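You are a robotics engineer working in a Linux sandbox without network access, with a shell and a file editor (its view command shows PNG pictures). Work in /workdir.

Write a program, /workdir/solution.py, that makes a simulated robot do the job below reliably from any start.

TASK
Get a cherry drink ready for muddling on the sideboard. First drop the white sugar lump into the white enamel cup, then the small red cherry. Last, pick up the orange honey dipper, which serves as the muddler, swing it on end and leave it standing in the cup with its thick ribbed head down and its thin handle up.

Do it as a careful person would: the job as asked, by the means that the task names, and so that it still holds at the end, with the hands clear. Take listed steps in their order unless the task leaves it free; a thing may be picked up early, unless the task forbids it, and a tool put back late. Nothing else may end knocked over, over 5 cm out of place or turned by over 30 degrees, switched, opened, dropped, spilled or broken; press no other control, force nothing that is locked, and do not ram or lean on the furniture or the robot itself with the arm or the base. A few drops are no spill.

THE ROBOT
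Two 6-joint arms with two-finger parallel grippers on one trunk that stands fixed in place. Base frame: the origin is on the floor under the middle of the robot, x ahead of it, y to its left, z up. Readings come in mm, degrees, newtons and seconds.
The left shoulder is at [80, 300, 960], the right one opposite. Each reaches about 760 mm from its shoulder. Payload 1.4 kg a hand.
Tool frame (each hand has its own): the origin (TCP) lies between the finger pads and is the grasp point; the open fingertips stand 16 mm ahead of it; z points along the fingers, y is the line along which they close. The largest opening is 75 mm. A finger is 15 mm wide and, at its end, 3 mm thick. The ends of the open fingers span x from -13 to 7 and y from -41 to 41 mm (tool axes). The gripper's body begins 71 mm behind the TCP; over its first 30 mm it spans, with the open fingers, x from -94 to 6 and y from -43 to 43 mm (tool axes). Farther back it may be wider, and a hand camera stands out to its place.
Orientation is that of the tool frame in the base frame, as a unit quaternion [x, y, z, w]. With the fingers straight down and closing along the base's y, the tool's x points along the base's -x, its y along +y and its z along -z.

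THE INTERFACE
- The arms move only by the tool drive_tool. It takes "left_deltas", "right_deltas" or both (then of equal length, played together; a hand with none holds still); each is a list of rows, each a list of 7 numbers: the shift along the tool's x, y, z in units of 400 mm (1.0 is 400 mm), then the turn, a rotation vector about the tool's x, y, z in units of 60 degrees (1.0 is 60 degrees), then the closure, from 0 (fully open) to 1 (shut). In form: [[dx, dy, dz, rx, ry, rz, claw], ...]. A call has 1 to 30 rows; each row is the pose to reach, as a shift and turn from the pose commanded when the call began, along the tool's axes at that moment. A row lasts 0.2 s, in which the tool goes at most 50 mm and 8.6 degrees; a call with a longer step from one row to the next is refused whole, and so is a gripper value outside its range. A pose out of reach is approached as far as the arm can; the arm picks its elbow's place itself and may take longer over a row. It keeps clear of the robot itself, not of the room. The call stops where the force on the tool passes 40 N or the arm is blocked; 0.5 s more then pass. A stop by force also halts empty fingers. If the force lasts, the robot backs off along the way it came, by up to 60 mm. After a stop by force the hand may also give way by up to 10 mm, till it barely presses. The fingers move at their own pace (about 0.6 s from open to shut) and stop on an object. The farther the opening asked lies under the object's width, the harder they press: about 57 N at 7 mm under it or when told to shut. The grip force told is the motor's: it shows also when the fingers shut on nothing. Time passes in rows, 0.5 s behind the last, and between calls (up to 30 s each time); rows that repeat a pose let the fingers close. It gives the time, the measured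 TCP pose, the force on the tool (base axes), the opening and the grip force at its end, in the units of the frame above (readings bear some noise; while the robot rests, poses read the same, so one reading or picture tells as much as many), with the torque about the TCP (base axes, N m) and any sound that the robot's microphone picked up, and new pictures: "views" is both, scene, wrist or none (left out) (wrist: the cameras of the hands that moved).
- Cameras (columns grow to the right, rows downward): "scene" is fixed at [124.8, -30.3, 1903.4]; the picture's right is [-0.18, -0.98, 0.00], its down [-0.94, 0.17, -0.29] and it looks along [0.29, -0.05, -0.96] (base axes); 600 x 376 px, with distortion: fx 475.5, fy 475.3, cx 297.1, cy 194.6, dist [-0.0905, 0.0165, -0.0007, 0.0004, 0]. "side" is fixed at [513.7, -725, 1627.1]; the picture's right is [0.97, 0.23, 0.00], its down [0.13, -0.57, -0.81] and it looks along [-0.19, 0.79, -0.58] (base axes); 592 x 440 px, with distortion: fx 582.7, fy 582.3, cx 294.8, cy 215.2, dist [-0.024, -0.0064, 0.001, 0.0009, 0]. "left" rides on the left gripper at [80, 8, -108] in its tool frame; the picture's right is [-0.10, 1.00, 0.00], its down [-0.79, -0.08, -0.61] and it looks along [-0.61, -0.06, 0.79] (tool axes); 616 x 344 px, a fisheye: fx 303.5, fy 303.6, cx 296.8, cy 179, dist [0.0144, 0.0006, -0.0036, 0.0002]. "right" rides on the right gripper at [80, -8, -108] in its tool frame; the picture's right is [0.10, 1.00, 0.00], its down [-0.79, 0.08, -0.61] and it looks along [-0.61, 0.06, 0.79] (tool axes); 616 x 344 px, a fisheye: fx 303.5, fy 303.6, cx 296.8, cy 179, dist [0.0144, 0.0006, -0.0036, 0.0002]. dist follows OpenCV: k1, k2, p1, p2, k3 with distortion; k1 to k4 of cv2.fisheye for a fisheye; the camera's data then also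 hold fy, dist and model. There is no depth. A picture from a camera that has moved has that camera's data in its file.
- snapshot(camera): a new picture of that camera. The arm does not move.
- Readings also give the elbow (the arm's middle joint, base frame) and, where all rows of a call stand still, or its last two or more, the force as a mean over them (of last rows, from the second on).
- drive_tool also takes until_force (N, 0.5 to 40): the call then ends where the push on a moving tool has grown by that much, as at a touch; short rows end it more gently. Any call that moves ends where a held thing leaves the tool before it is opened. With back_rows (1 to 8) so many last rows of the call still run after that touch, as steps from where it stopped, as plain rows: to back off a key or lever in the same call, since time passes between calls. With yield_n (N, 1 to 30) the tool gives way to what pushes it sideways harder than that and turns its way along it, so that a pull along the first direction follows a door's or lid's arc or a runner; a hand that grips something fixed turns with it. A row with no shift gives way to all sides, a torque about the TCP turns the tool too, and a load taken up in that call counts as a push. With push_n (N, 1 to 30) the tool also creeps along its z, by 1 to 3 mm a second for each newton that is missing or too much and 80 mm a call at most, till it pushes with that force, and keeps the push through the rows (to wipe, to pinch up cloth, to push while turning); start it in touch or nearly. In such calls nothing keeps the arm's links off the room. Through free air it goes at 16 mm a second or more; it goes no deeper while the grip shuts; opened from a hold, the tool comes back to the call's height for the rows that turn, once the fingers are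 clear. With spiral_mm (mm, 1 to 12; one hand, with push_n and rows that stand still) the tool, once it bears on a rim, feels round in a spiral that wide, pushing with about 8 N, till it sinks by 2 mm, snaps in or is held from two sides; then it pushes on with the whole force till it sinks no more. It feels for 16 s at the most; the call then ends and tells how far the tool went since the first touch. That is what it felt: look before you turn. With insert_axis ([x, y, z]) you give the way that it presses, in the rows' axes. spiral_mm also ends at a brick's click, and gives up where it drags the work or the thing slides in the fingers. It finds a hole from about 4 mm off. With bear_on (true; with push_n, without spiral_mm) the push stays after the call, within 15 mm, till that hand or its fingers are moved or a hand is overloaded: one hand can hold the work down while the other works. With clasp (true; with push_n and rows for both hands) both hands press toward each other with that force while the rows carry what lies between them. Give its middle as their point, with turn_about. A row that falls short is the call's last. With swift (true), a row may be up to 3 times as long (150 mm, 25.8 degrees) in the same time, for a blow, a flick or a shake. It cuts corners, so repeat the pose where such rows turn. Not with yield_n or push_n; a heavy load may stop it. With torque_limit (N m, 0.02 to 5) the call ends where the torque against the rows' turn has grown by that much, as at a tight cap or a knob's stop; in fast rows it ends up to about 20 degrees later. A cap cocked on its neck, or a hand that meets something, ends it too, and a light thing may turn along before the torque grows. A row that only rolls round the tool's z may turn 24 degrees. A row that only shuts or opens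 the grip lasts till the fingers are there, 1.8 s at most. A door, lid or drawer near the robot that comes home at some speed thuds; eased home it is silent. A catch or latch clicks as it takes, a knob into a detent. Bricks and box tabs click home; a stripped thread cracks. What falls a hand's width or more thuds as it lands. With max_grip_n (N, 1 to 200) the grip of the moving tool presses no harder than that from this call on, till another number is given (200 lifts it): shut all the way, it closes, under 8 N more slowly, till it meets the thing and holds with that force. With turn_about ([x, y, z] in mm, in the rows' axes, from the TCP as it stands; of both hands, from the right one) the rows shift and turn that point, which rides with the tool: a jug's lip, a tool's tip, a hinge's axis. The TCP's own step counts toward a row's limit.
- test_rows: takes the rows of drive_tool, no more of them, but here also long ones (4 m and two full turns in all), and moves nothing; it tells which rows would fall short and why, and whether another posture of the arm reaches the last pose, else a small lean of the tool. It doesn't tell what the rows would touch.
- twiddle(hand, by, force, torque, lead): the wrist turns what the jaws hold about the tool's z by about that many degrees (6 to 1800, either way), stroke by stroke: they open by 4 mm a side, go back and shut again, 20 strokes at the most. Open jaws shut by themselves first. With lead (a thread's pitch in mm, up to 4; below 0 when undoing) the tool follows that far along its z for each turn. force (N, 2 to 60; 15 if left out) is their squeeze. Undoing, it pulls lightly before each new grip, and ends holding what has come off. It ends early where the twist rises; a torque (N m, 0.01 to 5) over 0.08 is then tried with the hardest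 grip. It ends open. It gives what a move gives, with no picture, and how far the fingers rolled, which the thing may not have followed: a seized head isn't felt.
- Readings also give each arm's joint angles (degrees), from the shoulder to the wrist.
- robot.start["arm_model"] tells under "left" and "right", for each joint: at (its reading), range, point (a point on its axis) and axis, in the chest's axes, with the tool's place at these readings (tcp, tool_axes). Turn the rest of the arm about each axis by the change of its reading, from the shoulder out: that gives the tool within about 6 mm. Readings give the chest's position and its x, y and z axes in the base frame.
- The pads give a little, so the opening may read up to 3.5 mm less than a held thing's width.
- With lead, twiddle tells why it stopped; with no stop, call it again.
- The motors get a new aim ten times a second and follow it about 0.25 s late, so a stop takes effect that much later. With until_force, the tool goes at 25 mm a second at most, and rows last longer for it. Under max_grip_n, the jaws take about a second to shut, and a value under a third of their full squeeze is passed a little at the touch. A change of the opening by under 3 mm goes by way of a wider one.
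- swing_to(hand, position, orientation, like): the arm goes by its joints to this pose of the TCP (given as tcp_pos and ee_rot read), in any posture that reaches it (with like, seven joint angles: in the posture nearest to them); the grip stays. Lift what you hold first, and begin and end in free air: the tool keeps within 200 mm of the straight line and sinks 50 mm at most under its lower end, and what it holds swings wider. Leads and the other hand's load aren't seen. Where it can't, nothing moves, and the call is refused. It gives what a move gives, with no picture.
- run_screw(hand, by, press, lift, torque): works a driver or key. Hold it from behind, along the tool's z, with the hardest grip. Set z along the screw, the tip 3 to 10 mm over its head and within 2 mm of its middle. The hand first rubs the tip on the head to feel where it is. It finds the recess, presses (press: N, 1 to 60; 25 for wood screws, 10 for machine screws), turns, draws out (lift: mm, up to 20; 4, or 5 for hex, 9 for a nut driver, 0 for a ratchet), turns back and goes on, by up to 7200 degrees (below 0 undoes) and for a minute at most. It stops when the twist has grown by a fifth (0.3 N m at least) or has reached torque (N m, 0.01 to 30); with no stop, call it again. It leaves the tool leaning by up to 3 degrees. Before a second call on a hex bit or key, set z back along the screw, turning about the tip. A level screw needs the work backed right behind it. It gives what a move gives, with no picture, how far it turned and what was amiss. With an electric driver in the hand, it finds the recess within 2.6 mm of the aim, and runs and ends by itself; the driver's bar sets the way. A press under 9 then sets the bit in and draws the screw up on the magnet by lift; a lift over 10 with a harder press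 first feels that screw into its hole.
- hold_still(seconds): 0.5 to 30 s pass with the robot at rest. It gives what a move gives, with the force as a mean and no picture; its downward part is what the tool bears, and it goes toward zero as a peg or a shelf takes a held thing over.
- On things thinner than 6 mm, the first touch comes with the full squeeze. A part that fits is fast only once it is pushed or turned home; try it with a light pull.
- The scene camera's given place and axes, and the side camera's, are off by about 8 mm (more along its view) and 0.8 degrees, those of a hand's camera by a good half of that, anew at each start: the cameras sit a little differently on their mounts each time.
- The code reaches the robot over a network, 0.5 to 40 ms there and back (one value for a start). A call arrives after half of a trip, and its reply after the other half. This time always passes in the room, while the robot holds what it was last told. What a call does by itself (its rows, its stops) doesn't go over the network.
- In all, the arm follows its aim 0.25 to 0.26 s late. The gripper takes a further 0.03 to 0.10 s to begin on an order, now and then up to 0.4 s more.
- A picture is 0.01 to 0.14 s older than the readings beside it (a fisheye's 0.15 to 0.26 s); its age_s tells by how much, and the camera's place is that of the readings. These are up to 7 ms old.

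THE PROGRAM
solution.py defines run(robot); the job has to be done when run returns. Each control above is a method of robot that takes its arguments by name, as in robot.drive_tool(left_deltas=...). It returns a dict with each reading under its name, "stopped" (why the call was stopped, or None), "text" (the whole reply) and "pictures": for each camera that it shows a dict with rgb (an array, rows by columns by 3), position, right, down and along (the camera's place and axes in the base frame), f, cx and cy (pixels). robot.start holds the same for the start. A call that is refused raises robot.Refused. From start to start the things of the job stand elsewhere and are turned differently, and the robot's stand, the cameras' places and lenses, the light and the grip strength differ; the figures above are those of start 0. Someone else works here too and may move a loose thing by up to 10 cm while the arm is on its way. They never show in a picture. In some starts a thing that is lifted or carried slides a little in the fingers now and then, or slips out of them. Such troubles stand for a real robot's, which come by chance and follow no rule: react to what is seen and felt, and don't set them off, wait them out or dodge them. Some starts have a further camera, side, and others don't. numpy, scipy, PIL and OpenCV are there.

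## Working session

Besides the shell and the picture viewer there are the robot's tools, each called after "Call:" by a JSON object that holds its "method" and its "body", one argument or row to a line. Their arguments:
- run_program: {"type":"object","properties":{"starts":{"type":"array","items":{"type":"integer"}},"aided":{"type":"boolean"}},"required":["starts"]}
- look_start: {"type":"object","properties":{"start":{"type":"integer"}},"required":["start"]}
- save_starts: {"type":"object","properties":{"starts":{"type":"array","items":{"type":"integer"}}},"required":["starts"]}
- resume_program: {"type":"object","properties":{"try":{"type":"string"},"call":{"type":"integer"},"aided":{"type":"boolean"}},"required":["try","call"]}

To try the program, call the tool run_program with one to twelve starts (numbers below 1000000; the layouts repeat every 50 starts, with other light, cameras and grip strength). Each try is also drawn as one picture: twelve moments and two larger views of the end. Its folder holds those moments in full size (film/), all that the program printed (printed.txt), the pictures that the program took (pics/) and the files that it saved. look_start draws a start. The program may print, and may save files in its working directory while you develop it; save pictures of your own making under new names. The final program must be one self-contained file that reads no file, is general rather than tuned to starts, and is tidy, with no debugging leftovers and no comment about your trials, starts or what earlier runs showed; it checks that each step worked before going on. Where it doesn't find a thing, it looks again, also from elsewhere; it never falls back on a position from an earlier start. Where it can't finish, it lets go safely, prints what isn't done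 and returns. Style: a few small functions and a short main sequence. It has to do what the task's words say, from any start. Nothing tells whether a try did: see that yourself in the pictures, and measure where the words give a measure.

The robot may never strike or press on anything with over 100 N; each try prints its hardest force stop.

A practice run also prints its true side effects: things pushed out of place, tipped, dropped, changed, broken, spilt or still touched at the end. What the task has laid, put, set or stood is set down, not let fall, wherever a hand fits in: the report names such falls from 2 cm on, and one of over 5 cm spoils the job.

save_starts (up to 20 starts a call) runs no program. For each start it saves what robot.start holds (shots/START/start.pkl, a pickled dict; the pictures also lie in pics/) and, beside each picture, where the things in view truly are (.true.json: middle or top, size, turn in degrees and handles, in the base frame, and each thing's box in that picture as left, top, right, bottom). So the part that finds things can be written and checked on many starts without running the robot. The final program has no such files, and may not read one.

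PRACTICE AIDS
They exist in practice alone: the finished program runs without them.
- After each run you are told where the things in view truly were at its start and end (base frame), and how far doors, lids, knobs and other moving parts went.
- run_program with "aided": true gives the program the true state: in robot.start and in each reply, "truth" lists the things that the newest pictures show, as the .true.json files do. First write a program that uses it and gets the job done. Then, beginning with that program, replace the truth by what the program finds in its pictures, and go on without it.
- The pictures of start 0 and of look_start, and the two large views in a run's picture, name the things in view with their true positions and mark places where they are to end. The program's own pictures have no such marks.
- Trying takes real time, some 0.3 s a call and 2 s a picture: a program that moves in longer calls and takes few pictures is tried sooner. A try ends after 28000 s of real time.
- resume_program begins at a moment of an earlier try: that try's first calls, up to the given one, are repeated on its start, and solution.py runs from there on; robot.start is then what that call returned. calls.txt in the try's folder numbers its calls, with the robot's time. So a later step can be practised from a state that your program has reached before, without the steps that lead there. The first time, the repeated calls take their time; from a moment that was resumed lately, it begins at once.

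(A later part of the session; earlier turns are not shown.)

```bash
cd /workdir && cat dev/p4_arm.py dev/p5_plan.py
```

```text
# ---------------------------------------------------------------- the robot

class Setback(Exception):
    """A step did not work out; it may be tried again."""


Load = namedtuple("Load", "hand name pose grip")  # a thing in a hand, its pose in the tool frame, how it was taken


class Cell:
    """The robot, with what it has learnt of itself and of the things."""

    def __init__(self, robot):
        self.robot, self.state, self.map = robot, dict(robot.start), Map()
        self.opening = dict.fromkeys(HANDS, 75.0)
        self.aim = {hand: self.joints(hand) for hand in HANDS}  # the joint angles that are commanded
        self.camera_offset, self.learnt = {}, set()
        self.pale, self.bare = np.zeros((2,) + CELLS.shape[:2], bool)
        self.front, self.edges = WORK_AREA[0, 0], []  # the sideboard's front edge, and where pictures had it
        self.views, self.tried = {}, []  # the latest picture of each camera, and the grips tried so far
        self.load, self.missing = None, set(SHAPES)
        self.in_cup = {}  # the things believed to be in the cup, and whether they were let go there on purpose
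        self.cherry_side = np.zeros(2)  # the way from the cup's axis to the cherry in it
        self.cup_home = None  # where the cup stood, if it had to be shifted
        self.too_far = None  # the thing that the dipper is to rake nearer, before it goes in the cup itself

    def read(self, hand):
        pose = shift(*self.state[hand + "_tcp_pos"])
        pose[:3, :3] = Rotation.from_quat(self.state[hand + "_ee_rot"]).as_matrix()
        return pose

    def pose(self, hand):
        return self.map.true(hand, self.read(hand))

    def width(self, hand):
        return self.state[hand + "_gripper_width"]

    def holds(self, hand):
        return self.load is not None and self.load.hand == hand

    def grips(self, hand, site):
        return abs(self.width(hand) - site.width) < site.width / 2 + 1

    def ceiling(self):
        """The height above which a hand may travel."""
        standing = DIPPER in self.in_cup or DIPPER in self.map.resting and on_end(DIPPER, self.map.pose(DIPPER))
        return RIM + (75 if standing else 24)

    def forget(self, name):
        self.map.resting.pop(name, None)
        self.missing.add(name)

    def carried(self, hand):
        """Points all over a hand and wherever its load may hang, in the tool frame."""
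        parts = hand_parts(hand, self.width(hand))
        if self.holds(hand):
            swings = (-35, 0, 35) if self.load.grip.site == HANDLE_END else (0,)
            parts += [apply(slipped(self.load.pose, swing), SURFACES[self.load.name]) for swing in swings]
        return np.vstack(parts)

    def joints(self, hand):
        return joints_for(hand, self.read(hand))

    def call(self, control, **arguments):
        try:
            self.state.update(getattr(self.robot, control)(**arguments))
        except self.robot.Refused as refusal:
            raise Setback(refusal)

    def drive(self, hand, path, **options):
        """Move a hand through these poses, a row each. Tells why it was stopped, if it was."""
        before, moves = self.joints(hand), joints_for(hand, np.array(path)) - joints_for(hand, self.pose(hand))
        aims = np.clip(self.aim[hand] + moves, *JOINT_RANGE)
        steps = np.linalg.inv(pose_at(hand, self.aim[hand])) @ pose_at(hand, aims)
        turns = Rotation.from_matrix(steps[:, :3, :3]).as_rotvec(degrees=True)
        rows = np.c_[steps[:, :3, 3] / 400, turns / 60, np.full(len(steps), 1 - self.opening[hand] / 75)]
        self.call("drive_tool", **{hand + "_deltas": rows.tolist()}, **options)
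        self.aim[hand] = self.joints(hand) if self.state["stopped"] else aims[-1]
        self.map.loosen(hand, 0.05 * np.sqrt(abs(self.joints(hand) - before)))
        return self.state["stopped"]

    def restate_aim(self, hand):
        """Give an arm its aim outright, since rows only ever add to it."""
        aim = pose_at(hand, self.aim[hand])
        self.call("swing_to", hand=hand, position=aim[:3, 3].tolist(), like=list(self.state[hand + "_joint angles"]),
                  orientation=Rotation.from_matrix(aim[:3, :3]).as_quat().tolist())

    def follow(self, hand, path, **options):
        stopped = self.drive(hand, path, **options)
        if stopped:
            raise Setback(stopped)
        if self.holds(hand) and not self.grips(hand, self.load.grip.site):
            raise Setback(f"the {self.load.name} has slipped out")

    def reach(self, hand, goal, tolerance=4.0, step=20):
        """Go straight to a pose and make up for what the soft joints fall short, unless the hand is held up."""
        for gain in (1, 0.8, 0.8, 0.6):
            start = self.pose(hand)
            if separation(start, goal) < tolerance:
                return
            self.follow(hand, line(start, nudged(start, gain * difference(start, goal)), step))
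            if separation(self.read(hand), pose_at(hand, self.aim[hand])) > 45:
                self.relax(hand)
                raise Setback(f"the {hand} hand is held up")

    def lower(self, hand, goal):
        """Lower a load till it bears on something, and leave it there with hardly any push."""
        self.follow(hand, line(self.pose(hand), goal, 6))
        self.relax(hand)

    def relax(self, hand):
        """Take back most of the command that the hand has not followed."""
        lead = self.aim[hand] - self.joints(hand)
        self.follow(hand, line(self.pose(hand), pose_at(hand, joints_for(hand, self.pose(hand)) - 0.7 * lead), 20))

    def rise(self, hand):
        """Lift a hand till it is above everything on the sideboard."""
        start = self.pose(hand)
        goal = lifted(hand, start, self.carried(hand), self.ceiling() + 5)
        if goal[2, 3] > start[2, 3] + 15:
            self.follow(hand, line(start, goal, 20))
            self.reach(hand, goal, 16)

    def travel(self, hand, goal):
        """Swing a hand over everything to a pose, or to the lowest safe one above it."""
        self.rise(hand)
        self.restate_aim(hand)
        for _ in range(3):
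            path = arc(hand, self.pose(hand), goal, self.carried(hand), self.ceiling())
            self.follow(hand, path[:30])
            if len(path) <= 30:
                return self.reach(hand, path[-1], 12)

    def set_opening(self, hand, opening, **options):
        self.opening[hand] = float(np.clip(opening, 0, 75))
        self.drive(hand, [self.pose(hand)], **options)

    def view(self, camera):
        """A new picture, and its camera's true pose as a function of the filter's state."""
        if camera in HANDS:
            self.call("hold_still", seconds=0.5)
        self.call("snapshot", camera=camera)
        picture = self.state["pictures"][camera]
        told = shift(*picture["position"])
        told[:3, :3] = np.transpose([picture["right"], picture["down"], picture["along"]])
        read = self.read(camera) if camera in HANDS else told
        mount = shift(*self.camera_offset.get(camera, np.zeros(3))) @ np.linalg.inv(read) @ told

        def camera_pose(x):
            return self.map.true(camera, read, x) @ mount

        view = View(picture, camera_pose(self.map.x))
        for hand in HANDS:
            parts = [apply(self.pose(hand), part) for part in hand_parts(hand, self.width(hand))]
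            for part in parts[:3] if camera == hand else parts + links(hand, self.pose(hand)) * (camera == "scene"):
                view.hide(part)
        return view, camera_pose

    def look(self, *cameras):
        """Bring the map up to date with new pictures; gives the things that are seen where expected."""
        confirmed, views = set(), {camera: self.view(camera) for camera in cameras}
        if self.load and self.load.grip.site == HANDLE_END and set(HANDS) <= set(views):
            held = match_held([views[hand][0] for hand in HANDS], self.pose(self.load.hand), self.load.pose)
            self.load = self.load._replace(pose=held)
        for camera, (view, camera_pose) in views.items():
            view.pose = camera_pose(self.map.x)
            if self.load:
                view.hide_thing(self.load.name, self.pose(self.load.hand) @ self.load.pose)
            for name in sorted(self.map.resting, key=lambda name: view.range_to(self.map.pose(name))):
                if self.track(name, view, camera_pose):
                    confirmed.add(name)
                view.pose = camera_pose(self.map.x)
                if name not in self.missing:
                    view.hide_thing(name, self.map.pose(name))
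            if DIPPER in self.in_cup:
                view.hide(apply(self.map.pose(CUP), ABOVE_CUP))
            for name in sorted(self.missing):
                seen = detect(view, name, self.front)
                if seen:
                    self.map.sighted(name, seen, view, camera_pose)
                    self.missing.discard(name)
                    view.hide_thing(name, seen.pose)
            pale, bare = pale_and_bare(view)
            self.pale |= pale & (camera == "scene")
            self.bare |= bare
            self.views[camera] = view
        return confirmed

    def clutter(self):
        """Columns of points over the pale patches that no picture has shown to be wood."""
        cells = CELLS[binary_opening(self.pale & ~self.bare, np.ones((3, 3)))]
        cells = cells[(cells[:, 0] > self.front - 20) | (abs(cells[:, 1]) > 220)]
        return np.vstack([cells + [0, 0, z] for z in (-10, 0, 10, 20, 30)])

    def track(self, name, view, camera_pose):
        """Look for a thing where it should be, and note it as missing if that place is bare."""
        expected = self.map.pose(name)
        if visible(view, name, expected) > 0.55:
            seen = match(view, name, expected, 36 if view.fisheye else 12)
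            shown = visible(view, name, seen.pose)
            in_place = seen.support > 0.6 and np.linalg.norm((seen.pose - expected)[:3, 3]) < 6
            if seen.support > LEAST_SUPPORT[name] and shown > 0.45 and (in_place or has_colour(view, name, seen.pose)):
                if view.fisheye and view.range_to(expected) > 270:  # too flat a view to tell how it is turned
                    seen = seen._replace(pose=placed(expected, seen.pose[:3, 3]))
                if name == CUP and not view.fisheye and shown > 0.9:
                    self.cherry_side = cherry_side(view, seen.pose)
                self.missing.discard(name)
                return self.map.sighted(name, seen, view, camera_pose)
            if name == CUP and seen.support < 0.45 and wood_around(view, name, expected) > 0.65:
                self.missing.add(name)
        if is_bare(view, name, expected):
            self.missing.add(name)
        return False


# ---------------------------------------------------------------- planning

HOVER = 92.0  # the height from which a hand comes down on a thing
SPAN = 670.0  # from an arm's base, as far as a hand grips with ease
STROKE = 70.0  # of the dipper as a rake
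DETOUR = 8.0  # the cost of setting a thing down on its way and gripping it anew, the first time
PAD_TIP, PAD_AXIS = np.array([0.5, 0, 16]), np.array([0.375, 0, 0.927])  # the middle line of the wedge-shaped pads

# Where a thing is gripped, and how: `skews` are the angles that the pads may make with its length.
Site = namedtuple("Site", "along width opening depth skews force cost", defaults=[0])
HANDLE_END = Site(along=61, width=9.4, opening=28, depth=8, skews=(0, 0), force=70)
SITES = {
    SUGAR: [Site(along=0, width=22, opening=52, depth=0, skews=(0, 90), force=14)],
    CHERRY: [Site(along=0, width=22, opening=50, depth=4, skews=(0, 90), force=12)],
    CUP: [Site(along=0, width=3, opening=32, depth=14, skews=(0, 90), force=15)],
    DIPPER: [HANDLE_END,
             Site(along=0, width=31, opening=60, depth=7, skews=(0, 40), force=40),
             Site(along=-14, width=31, opening=60, depth=7, skews=(0, 40), force=40, cost=1),
             Site(along=0, width=52, opening=75, depth=-12, skews=(70, 90), force=40, cost=2)],  # on the head's faces
}
Grip = namedtuple("Grip", "cost hand site pose thing direct")  # the poses of the hand and of the thing it takes


def separation(start, end):
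    """How far two poses are apart, a degree counting as a millimetre."""
    change = difference(start, end)
    return max(np.linalg.norm(change[:3]), np.linalg.norm(change[3:]))


def beyond_span(point):
    return min(np.linalg.norm((point - arm_base(hand))[:2]) for hand in HANDS) - SPAN


def line(start, end, step):
    change = difference(start, end)
    count = int(min(max(np.linalg.norm(change[:3]) / step, np.linalg.norm(change[3:]) / 5), 29)) + 1
    return [nudged(start, change * (i + 1) / count) for i in range(count)]


def within_reach(hand, poses):
    """The poses, with the fingers swung forward and drawn toward the arm's base as far as it takes."""
    for _ in range(60):
        base, _, elbow, pitch = np.moveaxis(joints_for(hand, poses)[..., :4], -1, 0)
        stretched, awkward = elbow < 22, (elbow < 22) | (pitch > 94)
        if not awkward.any():
            break
        swung = turn("z", base) @ turn("y", -1.0 * awkward) @ turn("z", -base) @ poses
        poses = placed(swung, poses[..., :3, 3] - 2 * stretched[..., None] * turn("z", base)[..., :3, 0])
    return poses


def drawn_in(hand, poses):
    """The poses, those at full stretch a few millimetres nearer to the arm's base."""
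    base, _, elbow = joints_for(hand, poses)[:, :3].T
    return placed(poses, poses[:, :3, 3] - np.clip(10 - elbow / 2, 0, 6)[:, None] * turn("z", base)[:, :3, 0])


def lifted(hand, poses, points, height):
    """The nearest poses within reach that have these points of the tool above a height."""
    for _ in range(3):
        lack = height - apply(poses, points)[..., 2].min(-1)
        poses = within_reach(hand, shift(z=np.maximum(lack, 0)) @ poses)
    return poses


def arc(hand, start, goal, points, height):
    """The way from pose to pose by the joints, with these points of the tool kept above a height."""
    poses = pose_at(hand, np.linspace(joints_for(hand, start), joints_for(hand, goal), 200))
    poses, path = lifted(hand, poses, points, height), [start]
    for pose in poses:
        change = difference(path[-1], pose)
        if np.linalg.norm(change[:3]) > 28 or np.linalg.norm(change[3:]) > 5.5:
            path += line(path[-1], pose, 40) if len(path) == 1 else [pose]
    return path[1:] + [poses[-1]]


def raised(hand, poses, height):
    """The poses drawn back by a height, midway between straight up and the way the fingers came."""
    across = poses[..., :3, 1]
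    away = UP - across * across[..., 2:] - poses[..., :3, 2]
    return within_reach(hand, placed(poses, poses[..., :3, 3] + away * height / away[..., 2:]))


def strain(hand, poses):
    """How near the poses bring an arm to its limits: 0 is at ease, infinite is beyond them."""
    joints = joints_for(hand, poses)
    room = np.minimum(joints - JOINT_RANGE[0], JOINT_RANGE[1] - joints).min(-1)
    wrists, idle = apply(poses, [[-44, 0, -166]])[..., 0, :2], home(OTHER[hand])[:2]
    cramped = np.linalg.norm(poses[..., :2, 3] - arm_base(hand)[:2], axis=-1) < 240
    cramped |= np.linalg.norm(poses[..., :2, 3] - idle, axis=-1) < 240
    cramped |= np.linalg.norm(wrists - idle * [1.3, 0.8], axis=-1) < 215
    return np.where((room > 0) & ~cramped, (np.maximum(26 - room, 0) / 16) ** 2 + np.maximum(7 - room, 0), np.inf)


def cup_gap(cell, points, hollow=True):
    """How far points are from the cup's wall or, if it does not count as hollow, from all of it."""
    x, y, z = np.moveaxis(points - cell.map.pose(CUP)[:3, 3], -1, 0)
    out = np.hypot(x, y) - np.interp(z, (-35, 35), (31, 38.5))
    return np.hypot(out if hollow else np.maximum(out, 0), np.maximum(z - 35, 0))


def surroundings(cell, besides):
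    """Points on the clutter and on the things that rest on the sideboard, but for the cup and one more thing."""
    things = [apply(cell.map.pose(name), SURFACES[name]) for name in cell.map.resting if name not in (besides, CUP)]
    return np.vstack([cell.clutter(), *things])


def obstacles(cell, besides, *more):
    """A function that tells how far points are from the surroundings of a thing and from the cup."""
    tree = cKDTree(np.vstack([surroundings(cell, besides), *more]))

    def gaps(points):
        return np.minimum(tree.query(points, distance_upper_bound=20)[0], cup_gap(cell, points, besides == CUP))

    return gaps


def crowding(gaps, poses, points, comfort=20):
    """How near these points of the tool come to the obstacles, and how far they stick out beside the robot."""
    points = apply(poses, points)
    gap = gaps(points).min(-1)
    outside = (abs(points[..., 1]) * (points[..., 0] > 180)).max(-1) - 340
    cost = (3 * np.maximum(comfort - gap, 0) / comfort) ** 2 + np.maximum(outside, 0) / 15
    return np.where((gap > 4) & (points[..., 2].min(-1) > TABLE - 3), cost, np.inf)


def approach(hand, gaps, poses, opening):
    """How crowded the way down to these poses is."""
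    points = np.vstack(hand_parts(hand, opening))
    way = [poses] + [raised(hand, poses, height) for height in (20, 45, 70, HOVER)]
    return np.max([crowding(gaps, above, points) for above in way], axis=0) + strain(hand, way[-1]) / 10


def cheapest(costs, more_cost, limit=np.inf):
    """The least total cost under a limit, and its index; the costly part is only worked out where it can matter."""
    best, order = (limit, 0), np.argsort(costs)
    for batch in np.split(order, range(60, len(order), 60)):
        if not len(batch) or costs[batch[0]] >= best[0]:
            break
        totals = costs[batch] + more_cost(batch)
        best = min(best, (totals.min(), batch[totals.argmin()]))
    return best


def length_axis(name, pose):
    return pose[:3, 2] if name == DIPPER else pose[:3, 1 if abs(pose[2, 1]) < 0.7 else 0]


def footing(name, pose):
    """The level frame at a thing's middle, with x along its length if it lies."""
    return shift(*pose[:3, 3]) @ turn("z", 0 if on_end(name, pose) else heading(length_axis(name, pose)))


def grips(hand, name, site, pose):
    """Ways to grip a resting thing, in its level frame, and how awkward they are."""
    yaws = np.arange(0, 360, 10 if name == DIPPER else 15)
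    if name == CUP:  # one finger on either side of its wall
        yaw, tilt, side = grid(yaws, np.arange(10, 67, 4), (-1, 1))
        wall = turn("z", yaw) @ shift((tilt - 22) / 3, 37 * side, 35 - site.depth)
        return wall @ attitude(0, tilt, -6 * side) @ shift(*-PAD_TIP), ((tilt - 22) / 20) ** 2
    if on_end(name, pose):
        yaw, tilt, bank = grid(yaws, np.arange(40, 93, 4), [0])
        poses, costs, beyond = shift(z=site.along), ((tilt - 75) / 45) ** 2, 6
    else:
        skews, around_axis = abs(wrapped(yaws, 180)), name == DIPPER and site.skews[0] == 0
        banks = np.arange(-40, 41, 5) if around_axis else np.arange(-16, 17, 8)
        yaw, tilt, bank = grid(yaws[skews == np.clip(skews, *site.skews)], np.r_[-32:52:4, 52:59:2], banks)
        poses, costs = shift(site.along), ((tilt - 15) / 45) ** 2 + (bank / (25 if around_axis else 8)) ** 2 + site.cost
        costs += ((wrapped(yaw, 90) / 20) ** 2 + 0.3 * (abs(wrapped(yaw, 180)) > 45)) * (name != CHERRY)
        beyond = np.maximum(tilt - 30, 0) / 4 * (name != DIPPER)  # slanted pads only cover what lies behind their tips
    poses = poses @ turn("z", yaw) @ shift(beyond) @ attitude(0, tilt, bank) @ shift(*-PAD_TIP)
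    points = np.vstack(hand_parts(hand, site.opening))
    heights, sink = apply(poses, points)[..., 2] + pose[2, 3] - TABLE - 1, np.maximum(-poses[:, 2, :3] @ PAD_AXIS, 0.01)
    deepest, safe = [(heights - doubt * np.linalg.norm(points - PAD_TIP, axis=1)).min(1) / sink for doubt in (0, 0.035)]
    depth = np.minimum(np.maximum(safe, np.minimum(deepest, site.depth - 1)), site.depth + 6)
    costs += (np.maximum(site.depth - safe, 0) / 3) ** 2
    fits = depth > site.depth - 5
    return (poses @ shift(*np.outer(PAD_AXIS, depth)))[fits], costs[fits]


def over_rim(poses):
    return shift(z=RIM + 30 - poses[..., 2, 3]) @ poses


def best_drop(cell, hand, name, opening):
    """The cost and the pose for letting go as deep in the cup as the fingers fit, the cherry beside the sugar."""
    cup = cell.map.pose(CUP)[:3, 3]
    yaws = heading(cup - arm_base(hand)) + np.arange(-30, 31, 15)
    yaw, tilt, far, z = grid(yaws, np.arange(10, 76, 5), (-7, 0, 6, 12), np.arange(916, 966, 6))
    poses = shift(*cup[:2], z) @ turn("z", yaw) @ shift(far) @ attitude(0, tilt) @ shift(*4 * PAD_AXIS - PAD_TIP)
    points = np.vstack(hand_parts(hand, opening))
    costs = (z - 916) / 8 + abs(far - (12 if name == SUGAR else -7)) / 5
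    costs += strain(hand, poses) + strain(hand, over_rim(poses)) / 2
    cost, best = cheapest(costs, lambda batch: crowding(partial(cup_gap, cell), poses[batch], points, 14))
    return cost, poses[best]


def best_stands(cell, hand, held):
    """For poses of the dipper in a hand, the costs and the hand's poses for standing it in the cup."""
    stand = shift(*cell.map.pose(CUP)[:2, 3], FLOOR + HEAD)
    poses = stand @ turn("z", np.arange(0, 360, 8)) @ np.linalg.inv(held)[:, None]
    costs = (strain(hand, poses) + strain(hand, shift(z=RIM + 12 - FLOOR) @ poses)) / 2
    costs, poses = costs.min(1), poses[np.arange(len(held)), costs.argmin(1)]
    return costs + crowding(partial(cup_gap, cell), poses, np.vstack(hand_parts(hand, 16))), poses


def raking_way(hand, dippers):
    """The level direction, square to the dipper, in which its head draws a thing toward an arm."""
    way = unit(np.cross(dippers[..., :3, 2], UP) + 1e-9)
    return way * np.sign((way * (arm_base(hand) - dippers[..., :3, 3])).sum(-1, keepdims=True))


def best_rakes(cell, hand, held):
    """For poses of the dipper in a hand, the costs and the hand's poses for laying its head behind a far thing."""
    thing, points = cell.map.pose(cell.too_far)[:3, 3], np.vstack(hand_parts(hand, 16))
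    yaw, tilt, roll = grid(np.arange(-30, 31, 15), np.arange(60, 89, 4), np.r_[-80:-49:10, 50:81:10])
    hands = shift(*thing) @ attitude(heading(thing - arm_base(hand)) + yaw, tilt) @ turn("z", roll)
    dippers = hands @ held[:, None]
    way, blade = raking_way(hand, dippers), apply(dippers, [[0, 0, -10]])[..., 0, :]
    moves = thing - 36 * way - blade
    moves[..., 2] = TABLE + 2 - apply(dippers, SHAPES[DIPPER][0])[..., 2].min(-1)
    poses, room = placed(hands, thing + moves), apply(hands, points)[..., 2].min(-1) + moves[..., 2] - TABLE
    costs = (blade + moves - TABLE - 18)[..., 2] / 4 + (np.maximum(14 - room, 0) / 5) ** 2 + strain(hand, poses) / 4
    costs += (wrapped(heading(way) - heading(arm_base(hand) - thing)) / 14) ** 2
    best = np.arange(len(held)), costs.argmin(1)
    ends = placed(poses[best], poses[best][:, :3, 3] + STROKE * way[best])
    gaps = obstacles(cell, DIPPER)
    return costs[best] / 4 + np.maximum(crowding(gaps, poses[best], points), crowding(gaps, ends, points)), poses[best]


def ways_to_cup(cell, hand, name, site, pose):
    """The grips in a resting thing's level frame, their costs, and the cost of going on to the cup with each."""
    poses, costs = grips(hand, name, site, pose)
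    if name in (SUGAR, CHERRY):
        onward = best_drop(cell, hand, name, 32)[0] / 3
    elif site == HANDLE_END:
        held = np.linalg.inv(footing(name, pose) @ poses) @ pose
        best_uses = best_rakes if cell.too_far and on_end(name, pose) else best_stands
        uses = [best_uses(cell, hand, turn("y", slip) @ held)[0] for slip in (0, -7, 7)]
        onward = np.minimum(np.max(uses, axis=0), uses[0] + 6)
    else:
        onward = np.inf
    return poses, costs, np.broadcast_to(onward, costs.shape)


def best_grip(cell, name):
    """The best grip: one that goes on to the cup, or else one to set the thing down in a handier place."""
    pose, options = cell.map.pose(name), []
    detour = DETOUR * (1 + sum(not tried.direct for tried in cell.tried if tried.site in SITES[name]))
    for site in SITES[name][:1 if on_end(name, pose) else None]:
        head = [apply(pose, SHAPES[DIPPER][0])] if site == HANDLE_END else []
        gaps = obstacles(cell, name, *head)
        for hand in HANDS:
            poses, costs, onward = ways_to_cup(cell, hand, name, site, pose)
            poses = drawn_in(hand, footing(name, pose) @ poses)
            costs += strain(hand, poses) + np.minimum(onward, detour)
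            for tried in cell.tried:
                costs += 3 * (tried.hand == hand) * (abs(poses - tried.pose) < [0.3, 0.3, 0.3, 15]).all((1, 2))
            cost, best = cheapest(costs, lambda batch: approach(hand, gaps, poses[batch], site.opening))
            options.append(Grip(cost, hand, site, poses[best], pose, onward[best] < detour))
    return min(options, key=lambda option: option.cost)


def choose_grip(cell, name):
    grip = best_grip(cell, name)
    if np.isinf(grip.cost):
        raise Setback(f"no hand can get at the {name}")
    return grip


def best_cup_place(cell, name):
    """The place for the cup, close to its own, that best clears the way to a thing, if any does."""
    trial, options = copy(cell), []
    trial.map = deepcopy(cell.map)
    for place in apply(cell.cup_home, rings((36, 0))[::2]):
        trial.map.put(CUP, shift(*place), 1)
        if place[0] > cell.front + 50 and (cup_gap(trial, surroundings(cell, CUP), hollow=False) > 6).all():
            options.append((best_grip(trial, name).cost, place))
    cost, place = min(options, key=lambda option: option[0], default=(np.inf, None))
    return place if np.isfinite(cost) else None


def handy_places(cell, rest):
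    """The cost and the hand's pose for setting the load down in this posture, so that a hand can take it on."""
    hand, name, held, grip = cell.load
    site, gaps = SITES[name][0], obstacles(cell, name)
    x, y, yaw = grid(cell.front + np.arange(60, 211, 25), np.arange(-210, 211, 30), np.arange(0, 360, 15))
    places = shift(x, y, rest[2, 3]) @ turn("z", yaw)
    poses = places @ np.linalg.inv(footing(name, rest)) @ rest @ np.linalg.inv(held)
    fall = max(TABLE - apply(poses[0], np.vstack(hand_parts(hand, grip.site.opening)))[:, 2].min(), 0)
    poses = shift(z=fall) @ poses  # a load that has slid in the fingers may not come all the way down
    costs = strain(hand, poses) + np.maximum(cell.front + 135 - x, 0) / 40 + (fall / 8) ** 2
    near = np.flatnonzero(np.isfinite(costs))
    costs[near] += crowding(gaps, places[near], SURFACES[CUP][::9] * [2, 1, 0] + [20, 0, 0])
    costs[near] += approach(hand, gaps, poses[near], grip.site.opening)
    best = min(zip(costs + 12 + x / 50, range(len(x))))  # if no hand can take it on from anywhere, merely nearer
    for taker in HANDS:
        takes, take_costs, onward = ways_to_cup(cell, taker, name, site, rest)
        few = np.argsort(take_costs + onward)[:100]
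        takes = (places[near, None] @ takes[few]).reshape(-1, 4, 4)
        totals = (costs[near, None] + (take_costs + onward)[few]).ravel() + strain(taker, takes)
        cost, pair = cheapest(totals, lambda batch: approach(taker, gaps, takes[batch], site.opening), best[0])
        if cost < best[0]:
            best = cost, near[pair // len(few)]
    return best[0] - 25 * bool(cell.too_far and on_end(name, rest)), poses[best[1]]


def best_place(cell):
    """The cost and the hand's pose for setting its load down: as it lay or, where that is handier, on end."""
    rests = [cell.load.grip.thing] + [shift(z=TABLE + HEAD)] * (cell.load.grip.site == HANDLE_END)
    return min((handy_places(cell, rest) for rest in rests), key=lambda option: option[0])
```

```bash
cd /workdir && cat dev/p1_geo.py dev/p3_map.py
```

```text
"""Drop the sugar lump and the cherry into the cup, then stand the honey dipper in it, head down.

Units are mm, degrees and newtons. A pose is a 4x4 matrix in the base frame, and most
functions take whole arrays of poses. The arms and cameras are not quite where they are
read, so a Kalman filter learns their errors along with the places of the things.
"""
from collections import namedtuple
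from copy import copy, deepcopy
from functools import partial

import cv2
import numpy as np
from scipy.ndimage import binary_erosion, binary_opening, gaussian_filter1d, map_coordinates
from scipy.optimize import least_squares
from scipy.spatial import cKDTree
from scipy.spatial.transform import Rotation

SUGAR, CHERRY, CUP, DIPPER = "sugar lump", "cherry", "cup", "honey dipper"
HANDS = ("left", "right")
SIDE, OTHER = {"left": 1, "right": -1}, {"left": "right", "right": "left"}
UP = np.array([0.0, 0.0, 1.0])
TABLE, FLOOR, RIM = 890.0, 895.0, 960.0  # heights of the sideboard and of the cup's floor and rim
DEPTH = 450.0  # of the sideboard, from its front edge to the wall
WORK_AREA = np.array([[290.0, -450.0], [900.0, 450.0]])


# ---------------------------------------------------------------- poses and kinematics

def shift(x=0.0, y=0.0, z=0.0):
    xyz = np.stack(np.broadcast_arrays(x, y, z), -1)
    pose = np.tile(np.eye(4), xyz.shape[:-1] + (1, 1))
    pose[..., :3, 3] = xyz
    return pose


def turn(axis, degrees):
    a = np.radians(degrees)
    i, j = {"x": (1, 2), "y": (2, 0), "z": (0, 1)}[axis]
    pose = np.tile(np.eye(4), np.shape(a) + (1, 1))
    pose[..., i, i] = pose[..., j, j] = np.cos(a)
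    pose[..., j, i], pose[..., i, j] = np.sin(a), -np.sin(a)
    return pose


def placed(pose, position):
    """The pose's orientation at another position."""
    out = shift(*np.moveaxis(np.asarray(position, float), -1, 0)) @ pose
    out[..., :3, 3] = position
    return out


def nudged(pose, change):
    """The pose shifted by change[:3] and turned about its origin by the rotation vector change[3:]."""
    out = pose.copy()
    out[:3, :3] = Rotation.from_rotvec(change[3:], degrees=True).as_matrix() @ pose[:3, :3]
    out[:3, 3] += change[:3]
    return out


def difference(start, end):
    """The change that nudges one pose into another."""
    spin = Rotation.from_matrix(end[:3, :3] @ start[:3, :3].T).as_rotvec(degrees=True)
    return np.r_[end[:3, 3] - start[:3, 3], spin]


def apply(pose, points):
    return np.asarray(points, float) @ np.swapaxes(pose[..., :3, :3], -1, -2) + pose[..., None, :3, 3]


def grid(*axes):
    return [a.ravel() for a in np.meshgrid(*axes, indexing="ij")]


def unit(vector):
    return vector / np.linalg.norm(vector, axis=-1, keepdims=True)


def heading(vector):
    return np.degrees(np.arctan2(vector[..., 1], vector[..., 0]))


def wrapped(degrees, period=360):
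    return (degrees + period / 2) % period - period / 2


def attitude(yaw, tilt, bank=0.0):
    """A hand facing `yaw`, its fingers swung forward from straight down by `tilt`."""
    return turn("z", yaw) @ turn("x", bank) @ turn("y", 180 - np.asarray(tilt))


UPPER_ARM, FOREARM, WRIST = 264.0, 252.3, 74.0
WRIST_TO_TCP = shift(44, 0, 166)
JOINT_RANGE = np.array([[-100, -60, 14, -74, -88, -118], [100, 110, 161, 101.7, 88, 118]])


def arm_base(hand):
    return np.array([60.0, 300.0 * SIDE[hand], 960.0])


def home(hand):
    """Where the wrist of an idle arm stays."""
    return np.array([210.0, 290.0 * SIDE[hand], 1215.0])


def pose_at(hand, joints):
    base, shoulder, elbow, pitch, yaw, roll = np.moveaxis(joints, -1, 0)
    return (shift(*arm_base(hand)) @ turn("z", base) @ shift(20) @ turn("y", shoulder) @ shift(z=UPPER_ARM)
            @ turn("y", elbow) @ shift(z=FOREARM) @ turn("y", pitch) @ shift(z=WRIST)
            @ turn("x", yaw) @ turn("z", roll) @ WRIST_TO_TCP)


def joints_for(hand, pose):
    """Joint angles for a pose. Beyond reach, the elbow comes out straight."""
    wrist = shift(*-arm_base(hand)) @ pose @ np.linalg.inv(WRIST_TO_TCP)
    base = heading(wrist[..., :3, 3])
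    w = turn("z", -base) @ wrist
    pitch = np.arctan2(w[..., 0, 2], w[..., 2, 2]) % (2 * np.pi)
    out, up = w[..., 0, 3] - 20 - WRIST * np.sin(pitch), w[..., 2, 3] - WRIST * np.cos(pitch)
    elbow = np.arccos(np.clip((out**2 + up**2 - UPPER_ARM**2 - FOREARM**2) / (2 * UPPER_ARM * FOREARM), -1, 1))
    shoulder = np.arctan2(out, up) - np.arctan2(FOREARM * np.sin(elbow), UPPER_ARM + FOREARM * np.cos(elbow))
    yaw, roll = -np.arcsin(np.clip(w[..., 1, 2], -1, 1)), np.arctan2(w[..., 1, 0], w[..., 1, 1])
    return np.degrees(np.stack([np.radians(base), shoulder, elbow, pitch - shoulder - elbow, yaw, roll], -1))


# ---------------------------------------------------------------- shapes

def rings(*sections):
    """Points on circles round the z axis, each given as (radius, z)."""
    a = np.radians(np.arange(0, 360, 12))
    return np.vstack([np.c_[r * np.cos(a), r * np.sin(a), np.full(len(a), z)] for r, z in sections])


def box(xs, ys, zs):
    return np.stack(grid(xs, ys, zs), -1).astype(float)


def chain(*corners, step=7):
    """Points along the lines from corner to corner."""
    corners = np.array(corners, float)
    return np.vstack([np.linspace(a, b, int(np.linalg.norm(b - a) / step) + 2) for a, b in zip(corners, corners[1:])])


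HEAD, HANDLE = 26.0, 74.0  # from the middle of the dipper's head to the head's faces, and to the handle's end
SHAPES = {  # convex parts
    SUGAR: [box([-9, 9], [-13.5, 13.5], [-6, 6])],
    CHERRY: [rings(*[(11.2 * np.cos(a), 10.5 * np.sin(a)) for a in np.linspace(-1.4, 1.4, 13)])],
    CUP: [rings((32, -35), (39.7, 35))],
    DIPPER: [rings((16.2, -HEAD), (16.2, HEAD)), rings((4.7, HEAD), (4.7, HANDLE))],
}
SURFACES = {
    SUGAR: box([-9, 0, 9], [-13.5, 0, 13.5], [-6, 6]),
    CHERRY: SHAPES[CHERRY][0][::7],
    CUP: rings(*np.linspace((31, -35), (38.5, 35), 11)),
    DIPPER: np.vstack([rings(*np.linspace((16, -HEAD), (16, HEAD), 7))[::2], chain((0, 0, -HEAD), (0, 0, HANDLE))]),
}
POSTURES = {  # the ways a thing can rest on the sideboard
    SUGAR: [turn("z", a) @ lie for lie in (np.eye(4), turn("y", 90), turn("x", 90)) for a in range(0, 180, 15)],
    CHERRY: [np.eye(4)],
    CUP: [np.eye(4)],
    DIPPER: [turn("z", a) @ turn("y", 90) for a in range(0, 360, 10)] + [np.eye(4)],
}
ABOVE_CUP = rings((45, 50), (55, 85))  # where the handle of the dipper shows, in the cup's frame
CELLS = np.stack(np.meshgrid(*[np.arange(*span, 7) for span in WORK_AREA.T], TABLE + 15, indexing="ij"), -1)[:, :, 0]


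def resting_height(name, pose):
    return TABLE - np.min(SHAPES[name][0] @ pose[2, :3])


def on_end(name, pose):
    return name == DIPPER and pose[2, 2] > 0.7


def finger(side, opening):
    """Points along the edges of one finger, in the tool frame."""
    pad = chain((6, 0, -68), (6, 0, 16), (-5, 0, 16), (-58, 0, -36), (-97, 0, -52), (-97, 0, -68))
    back = chain((6, 26, -68), (6, 26, -55), (6, 7, -3), (6, 3, 16), (-5, 3, 16), (-58, 12, -40), (-97, 20, -55))
    ribs = chain((6, 7, -3), (-24, 5, -3), (6, 13, -20), (-42, 9, -20), (6, 19, -36), (-58, 12, -40), (6, 26, -55),
                 step=10)
    return (np.vstack([pad, back, ribs]) + [0, opening / 2, 0]) * [1, side, 1]


PALM = box(np.linspace(-94, 6, 7), np.linspace(-45, 45, 7), [-69, -100])
CAMERA_MOUNT = {hand: np.array([80.0, 8.0 * SIDE[hand], -108.0]) for hand in HANDS}
FINGERTIP = np.array([5.5, 1.7, 15.5])  # the corner that a hand's camera sees outermost, from the pad's plane


def hand_parts(hand, opening):
    """Points on the fingers, the palm, the camera and the wrist of a hand, in the tool frame."""
    camera = apply(shift(*CAMERA_MOUNT[hand]) @ turn("y", -37.5), box([-12, 12], [-13, 13], [-24, 0]))
    camera = np.vstack([camera, chain(camera.mean(0), (-15, 0, -120), step=12)])
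    wrist = rings((40, -120), (50, -170), (60, -240))[::3] + [-44, 0, 0]
    return [finger(1, opening), finger(-1, opening), PALM, camera, wrist]


def links(hand, pose):
    """The corners of boxes round the upper arm, the forearm and the wrist's link."""
    base, *bends = joints_for(hand, pose)[:4]
    ends = [shift(*arm_base(hand)) @ turn("z", base) @ shift(20)]
    for bend, length in zip(bends, (UPPER_ARM, FOREARM, WRIST)):
        ends.append(ends[-1] @ turn("y", bend) @ shift(z=length))
    return [apply(np.array(pair), box(*[[-42, 42]] * 3)).reshape(-1, 3) for pair in zip(ends, ends[1:])]


# ---------------------------------------------------------------- what is where

class Map:
    """A Kalman filter over the arms' joint errors, the scene camera's errors and the things' places."""

    SLOTS = {"left": slice(0, 6), "right": slice(6, 12), "scene": slice(12, 18),
             SUGAR: slice(18, 21), CHERRY: slice(21, 24), CUP: slice(24, 27), DIPPER: slice(27, 30)}

    def __init__(self):
        self.x = np.r_[np.zeros(18), [600, 0, 925] * 4]
        self.cov = np.diag(np.r_[[1.5] * 12, [9] * 3, [0.7] * 3, [0] * 12] ** 2)
        self.resting = {}  # the things known to rest on the sideboard, with their orientations

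    def true(self, part, read, x=None):
        """The true pose of a hand or of the scene camera that is read at this pose."""
        error = (self.x if x is None else x)[self.SLOTS[part]]
        if part not in HANDS:
            return nudged(read, error)
        joints = joints_for(part, read)
        return pose_at(part, joints + error) @ np.linalg.inv(pose_at(part, joints)) @ read

    def pose(self, name):
        return placed(self.resting.get(name, np.eye(4)), self.x[self.SLOTS[name]])

    def put(self, name, pose, doubt):
        """Forget where a thing was, and believe it near this pose."""
        slot = self.SLOTS[name]
        self.resting[name] = pose
        self.x[slot] = [pose[0, 3], pose[1, 3], resting_height(name, pose)]
        self.cov[slot] = self.cov[:, slot] = 0
        self.cov[slot, slot] = np.diag([doubt, doubt, 0.5]) ** 2

    def loosen(self, part, spread):
        self.cov[self.SLOTS[part], self.SLOTS[part]] += np.diag(np.square(spread))

    def update(self, predict, measured, noise):
        """Take in a measurement, unless it is too far from what predict(x) expects."""
        expected = predict(self.x)
        slopes = np.transpose([predict(self.x + step) - expected for step in np.eye(len(self.x)) / 100]) * 100
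        weight = np.linalg.inv(slopes @ self.cov @ slopes.T + noise)
        surprise = measured - expected
        if surprise @ weight @ surprise > 25:
            return False
        gain = self.cov @ slopes.T @ weight
        self.x += gain @ surprise
        self.cov -= gain @ slopes @ self.cov
        return True

    def sighted(self, name, seen, view, camera_pose):
        """Take in a sighting from a camera whose pose is camera_pose(x). Tells if the thing is where it was."""
        slot, distance = self.SLOTS[name], view.range_to(seen.pose)
        local = apply(np.linalg.inv(view.pose), [seen.pose[:3, 3]])[0]
        across = (0.5 + 0.002 * distance) / seen.support * (1.5 if name == CHERRY else 1)
        noise = across**2 * np.eye(3) + np.outer(local, local) * (0.012 + distance / 15000 if name == CUP else 0.2) ** 2

        def predict(x):
            return apply(np.linalg.inv(camera_pose(x)), [x[slot]])[0]

        if name in self.resting:
            self.resting[name], self.x[slot][2] = seen.pose, resting_height(name, seen.pose)
            self.loosen(name, [0.3, 0.3, 0])
            if self.update(predict, local, noise):
                return True
        self.put(name, seen.pose, 60)
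        self.update(predict, local, noise)
        return False
```

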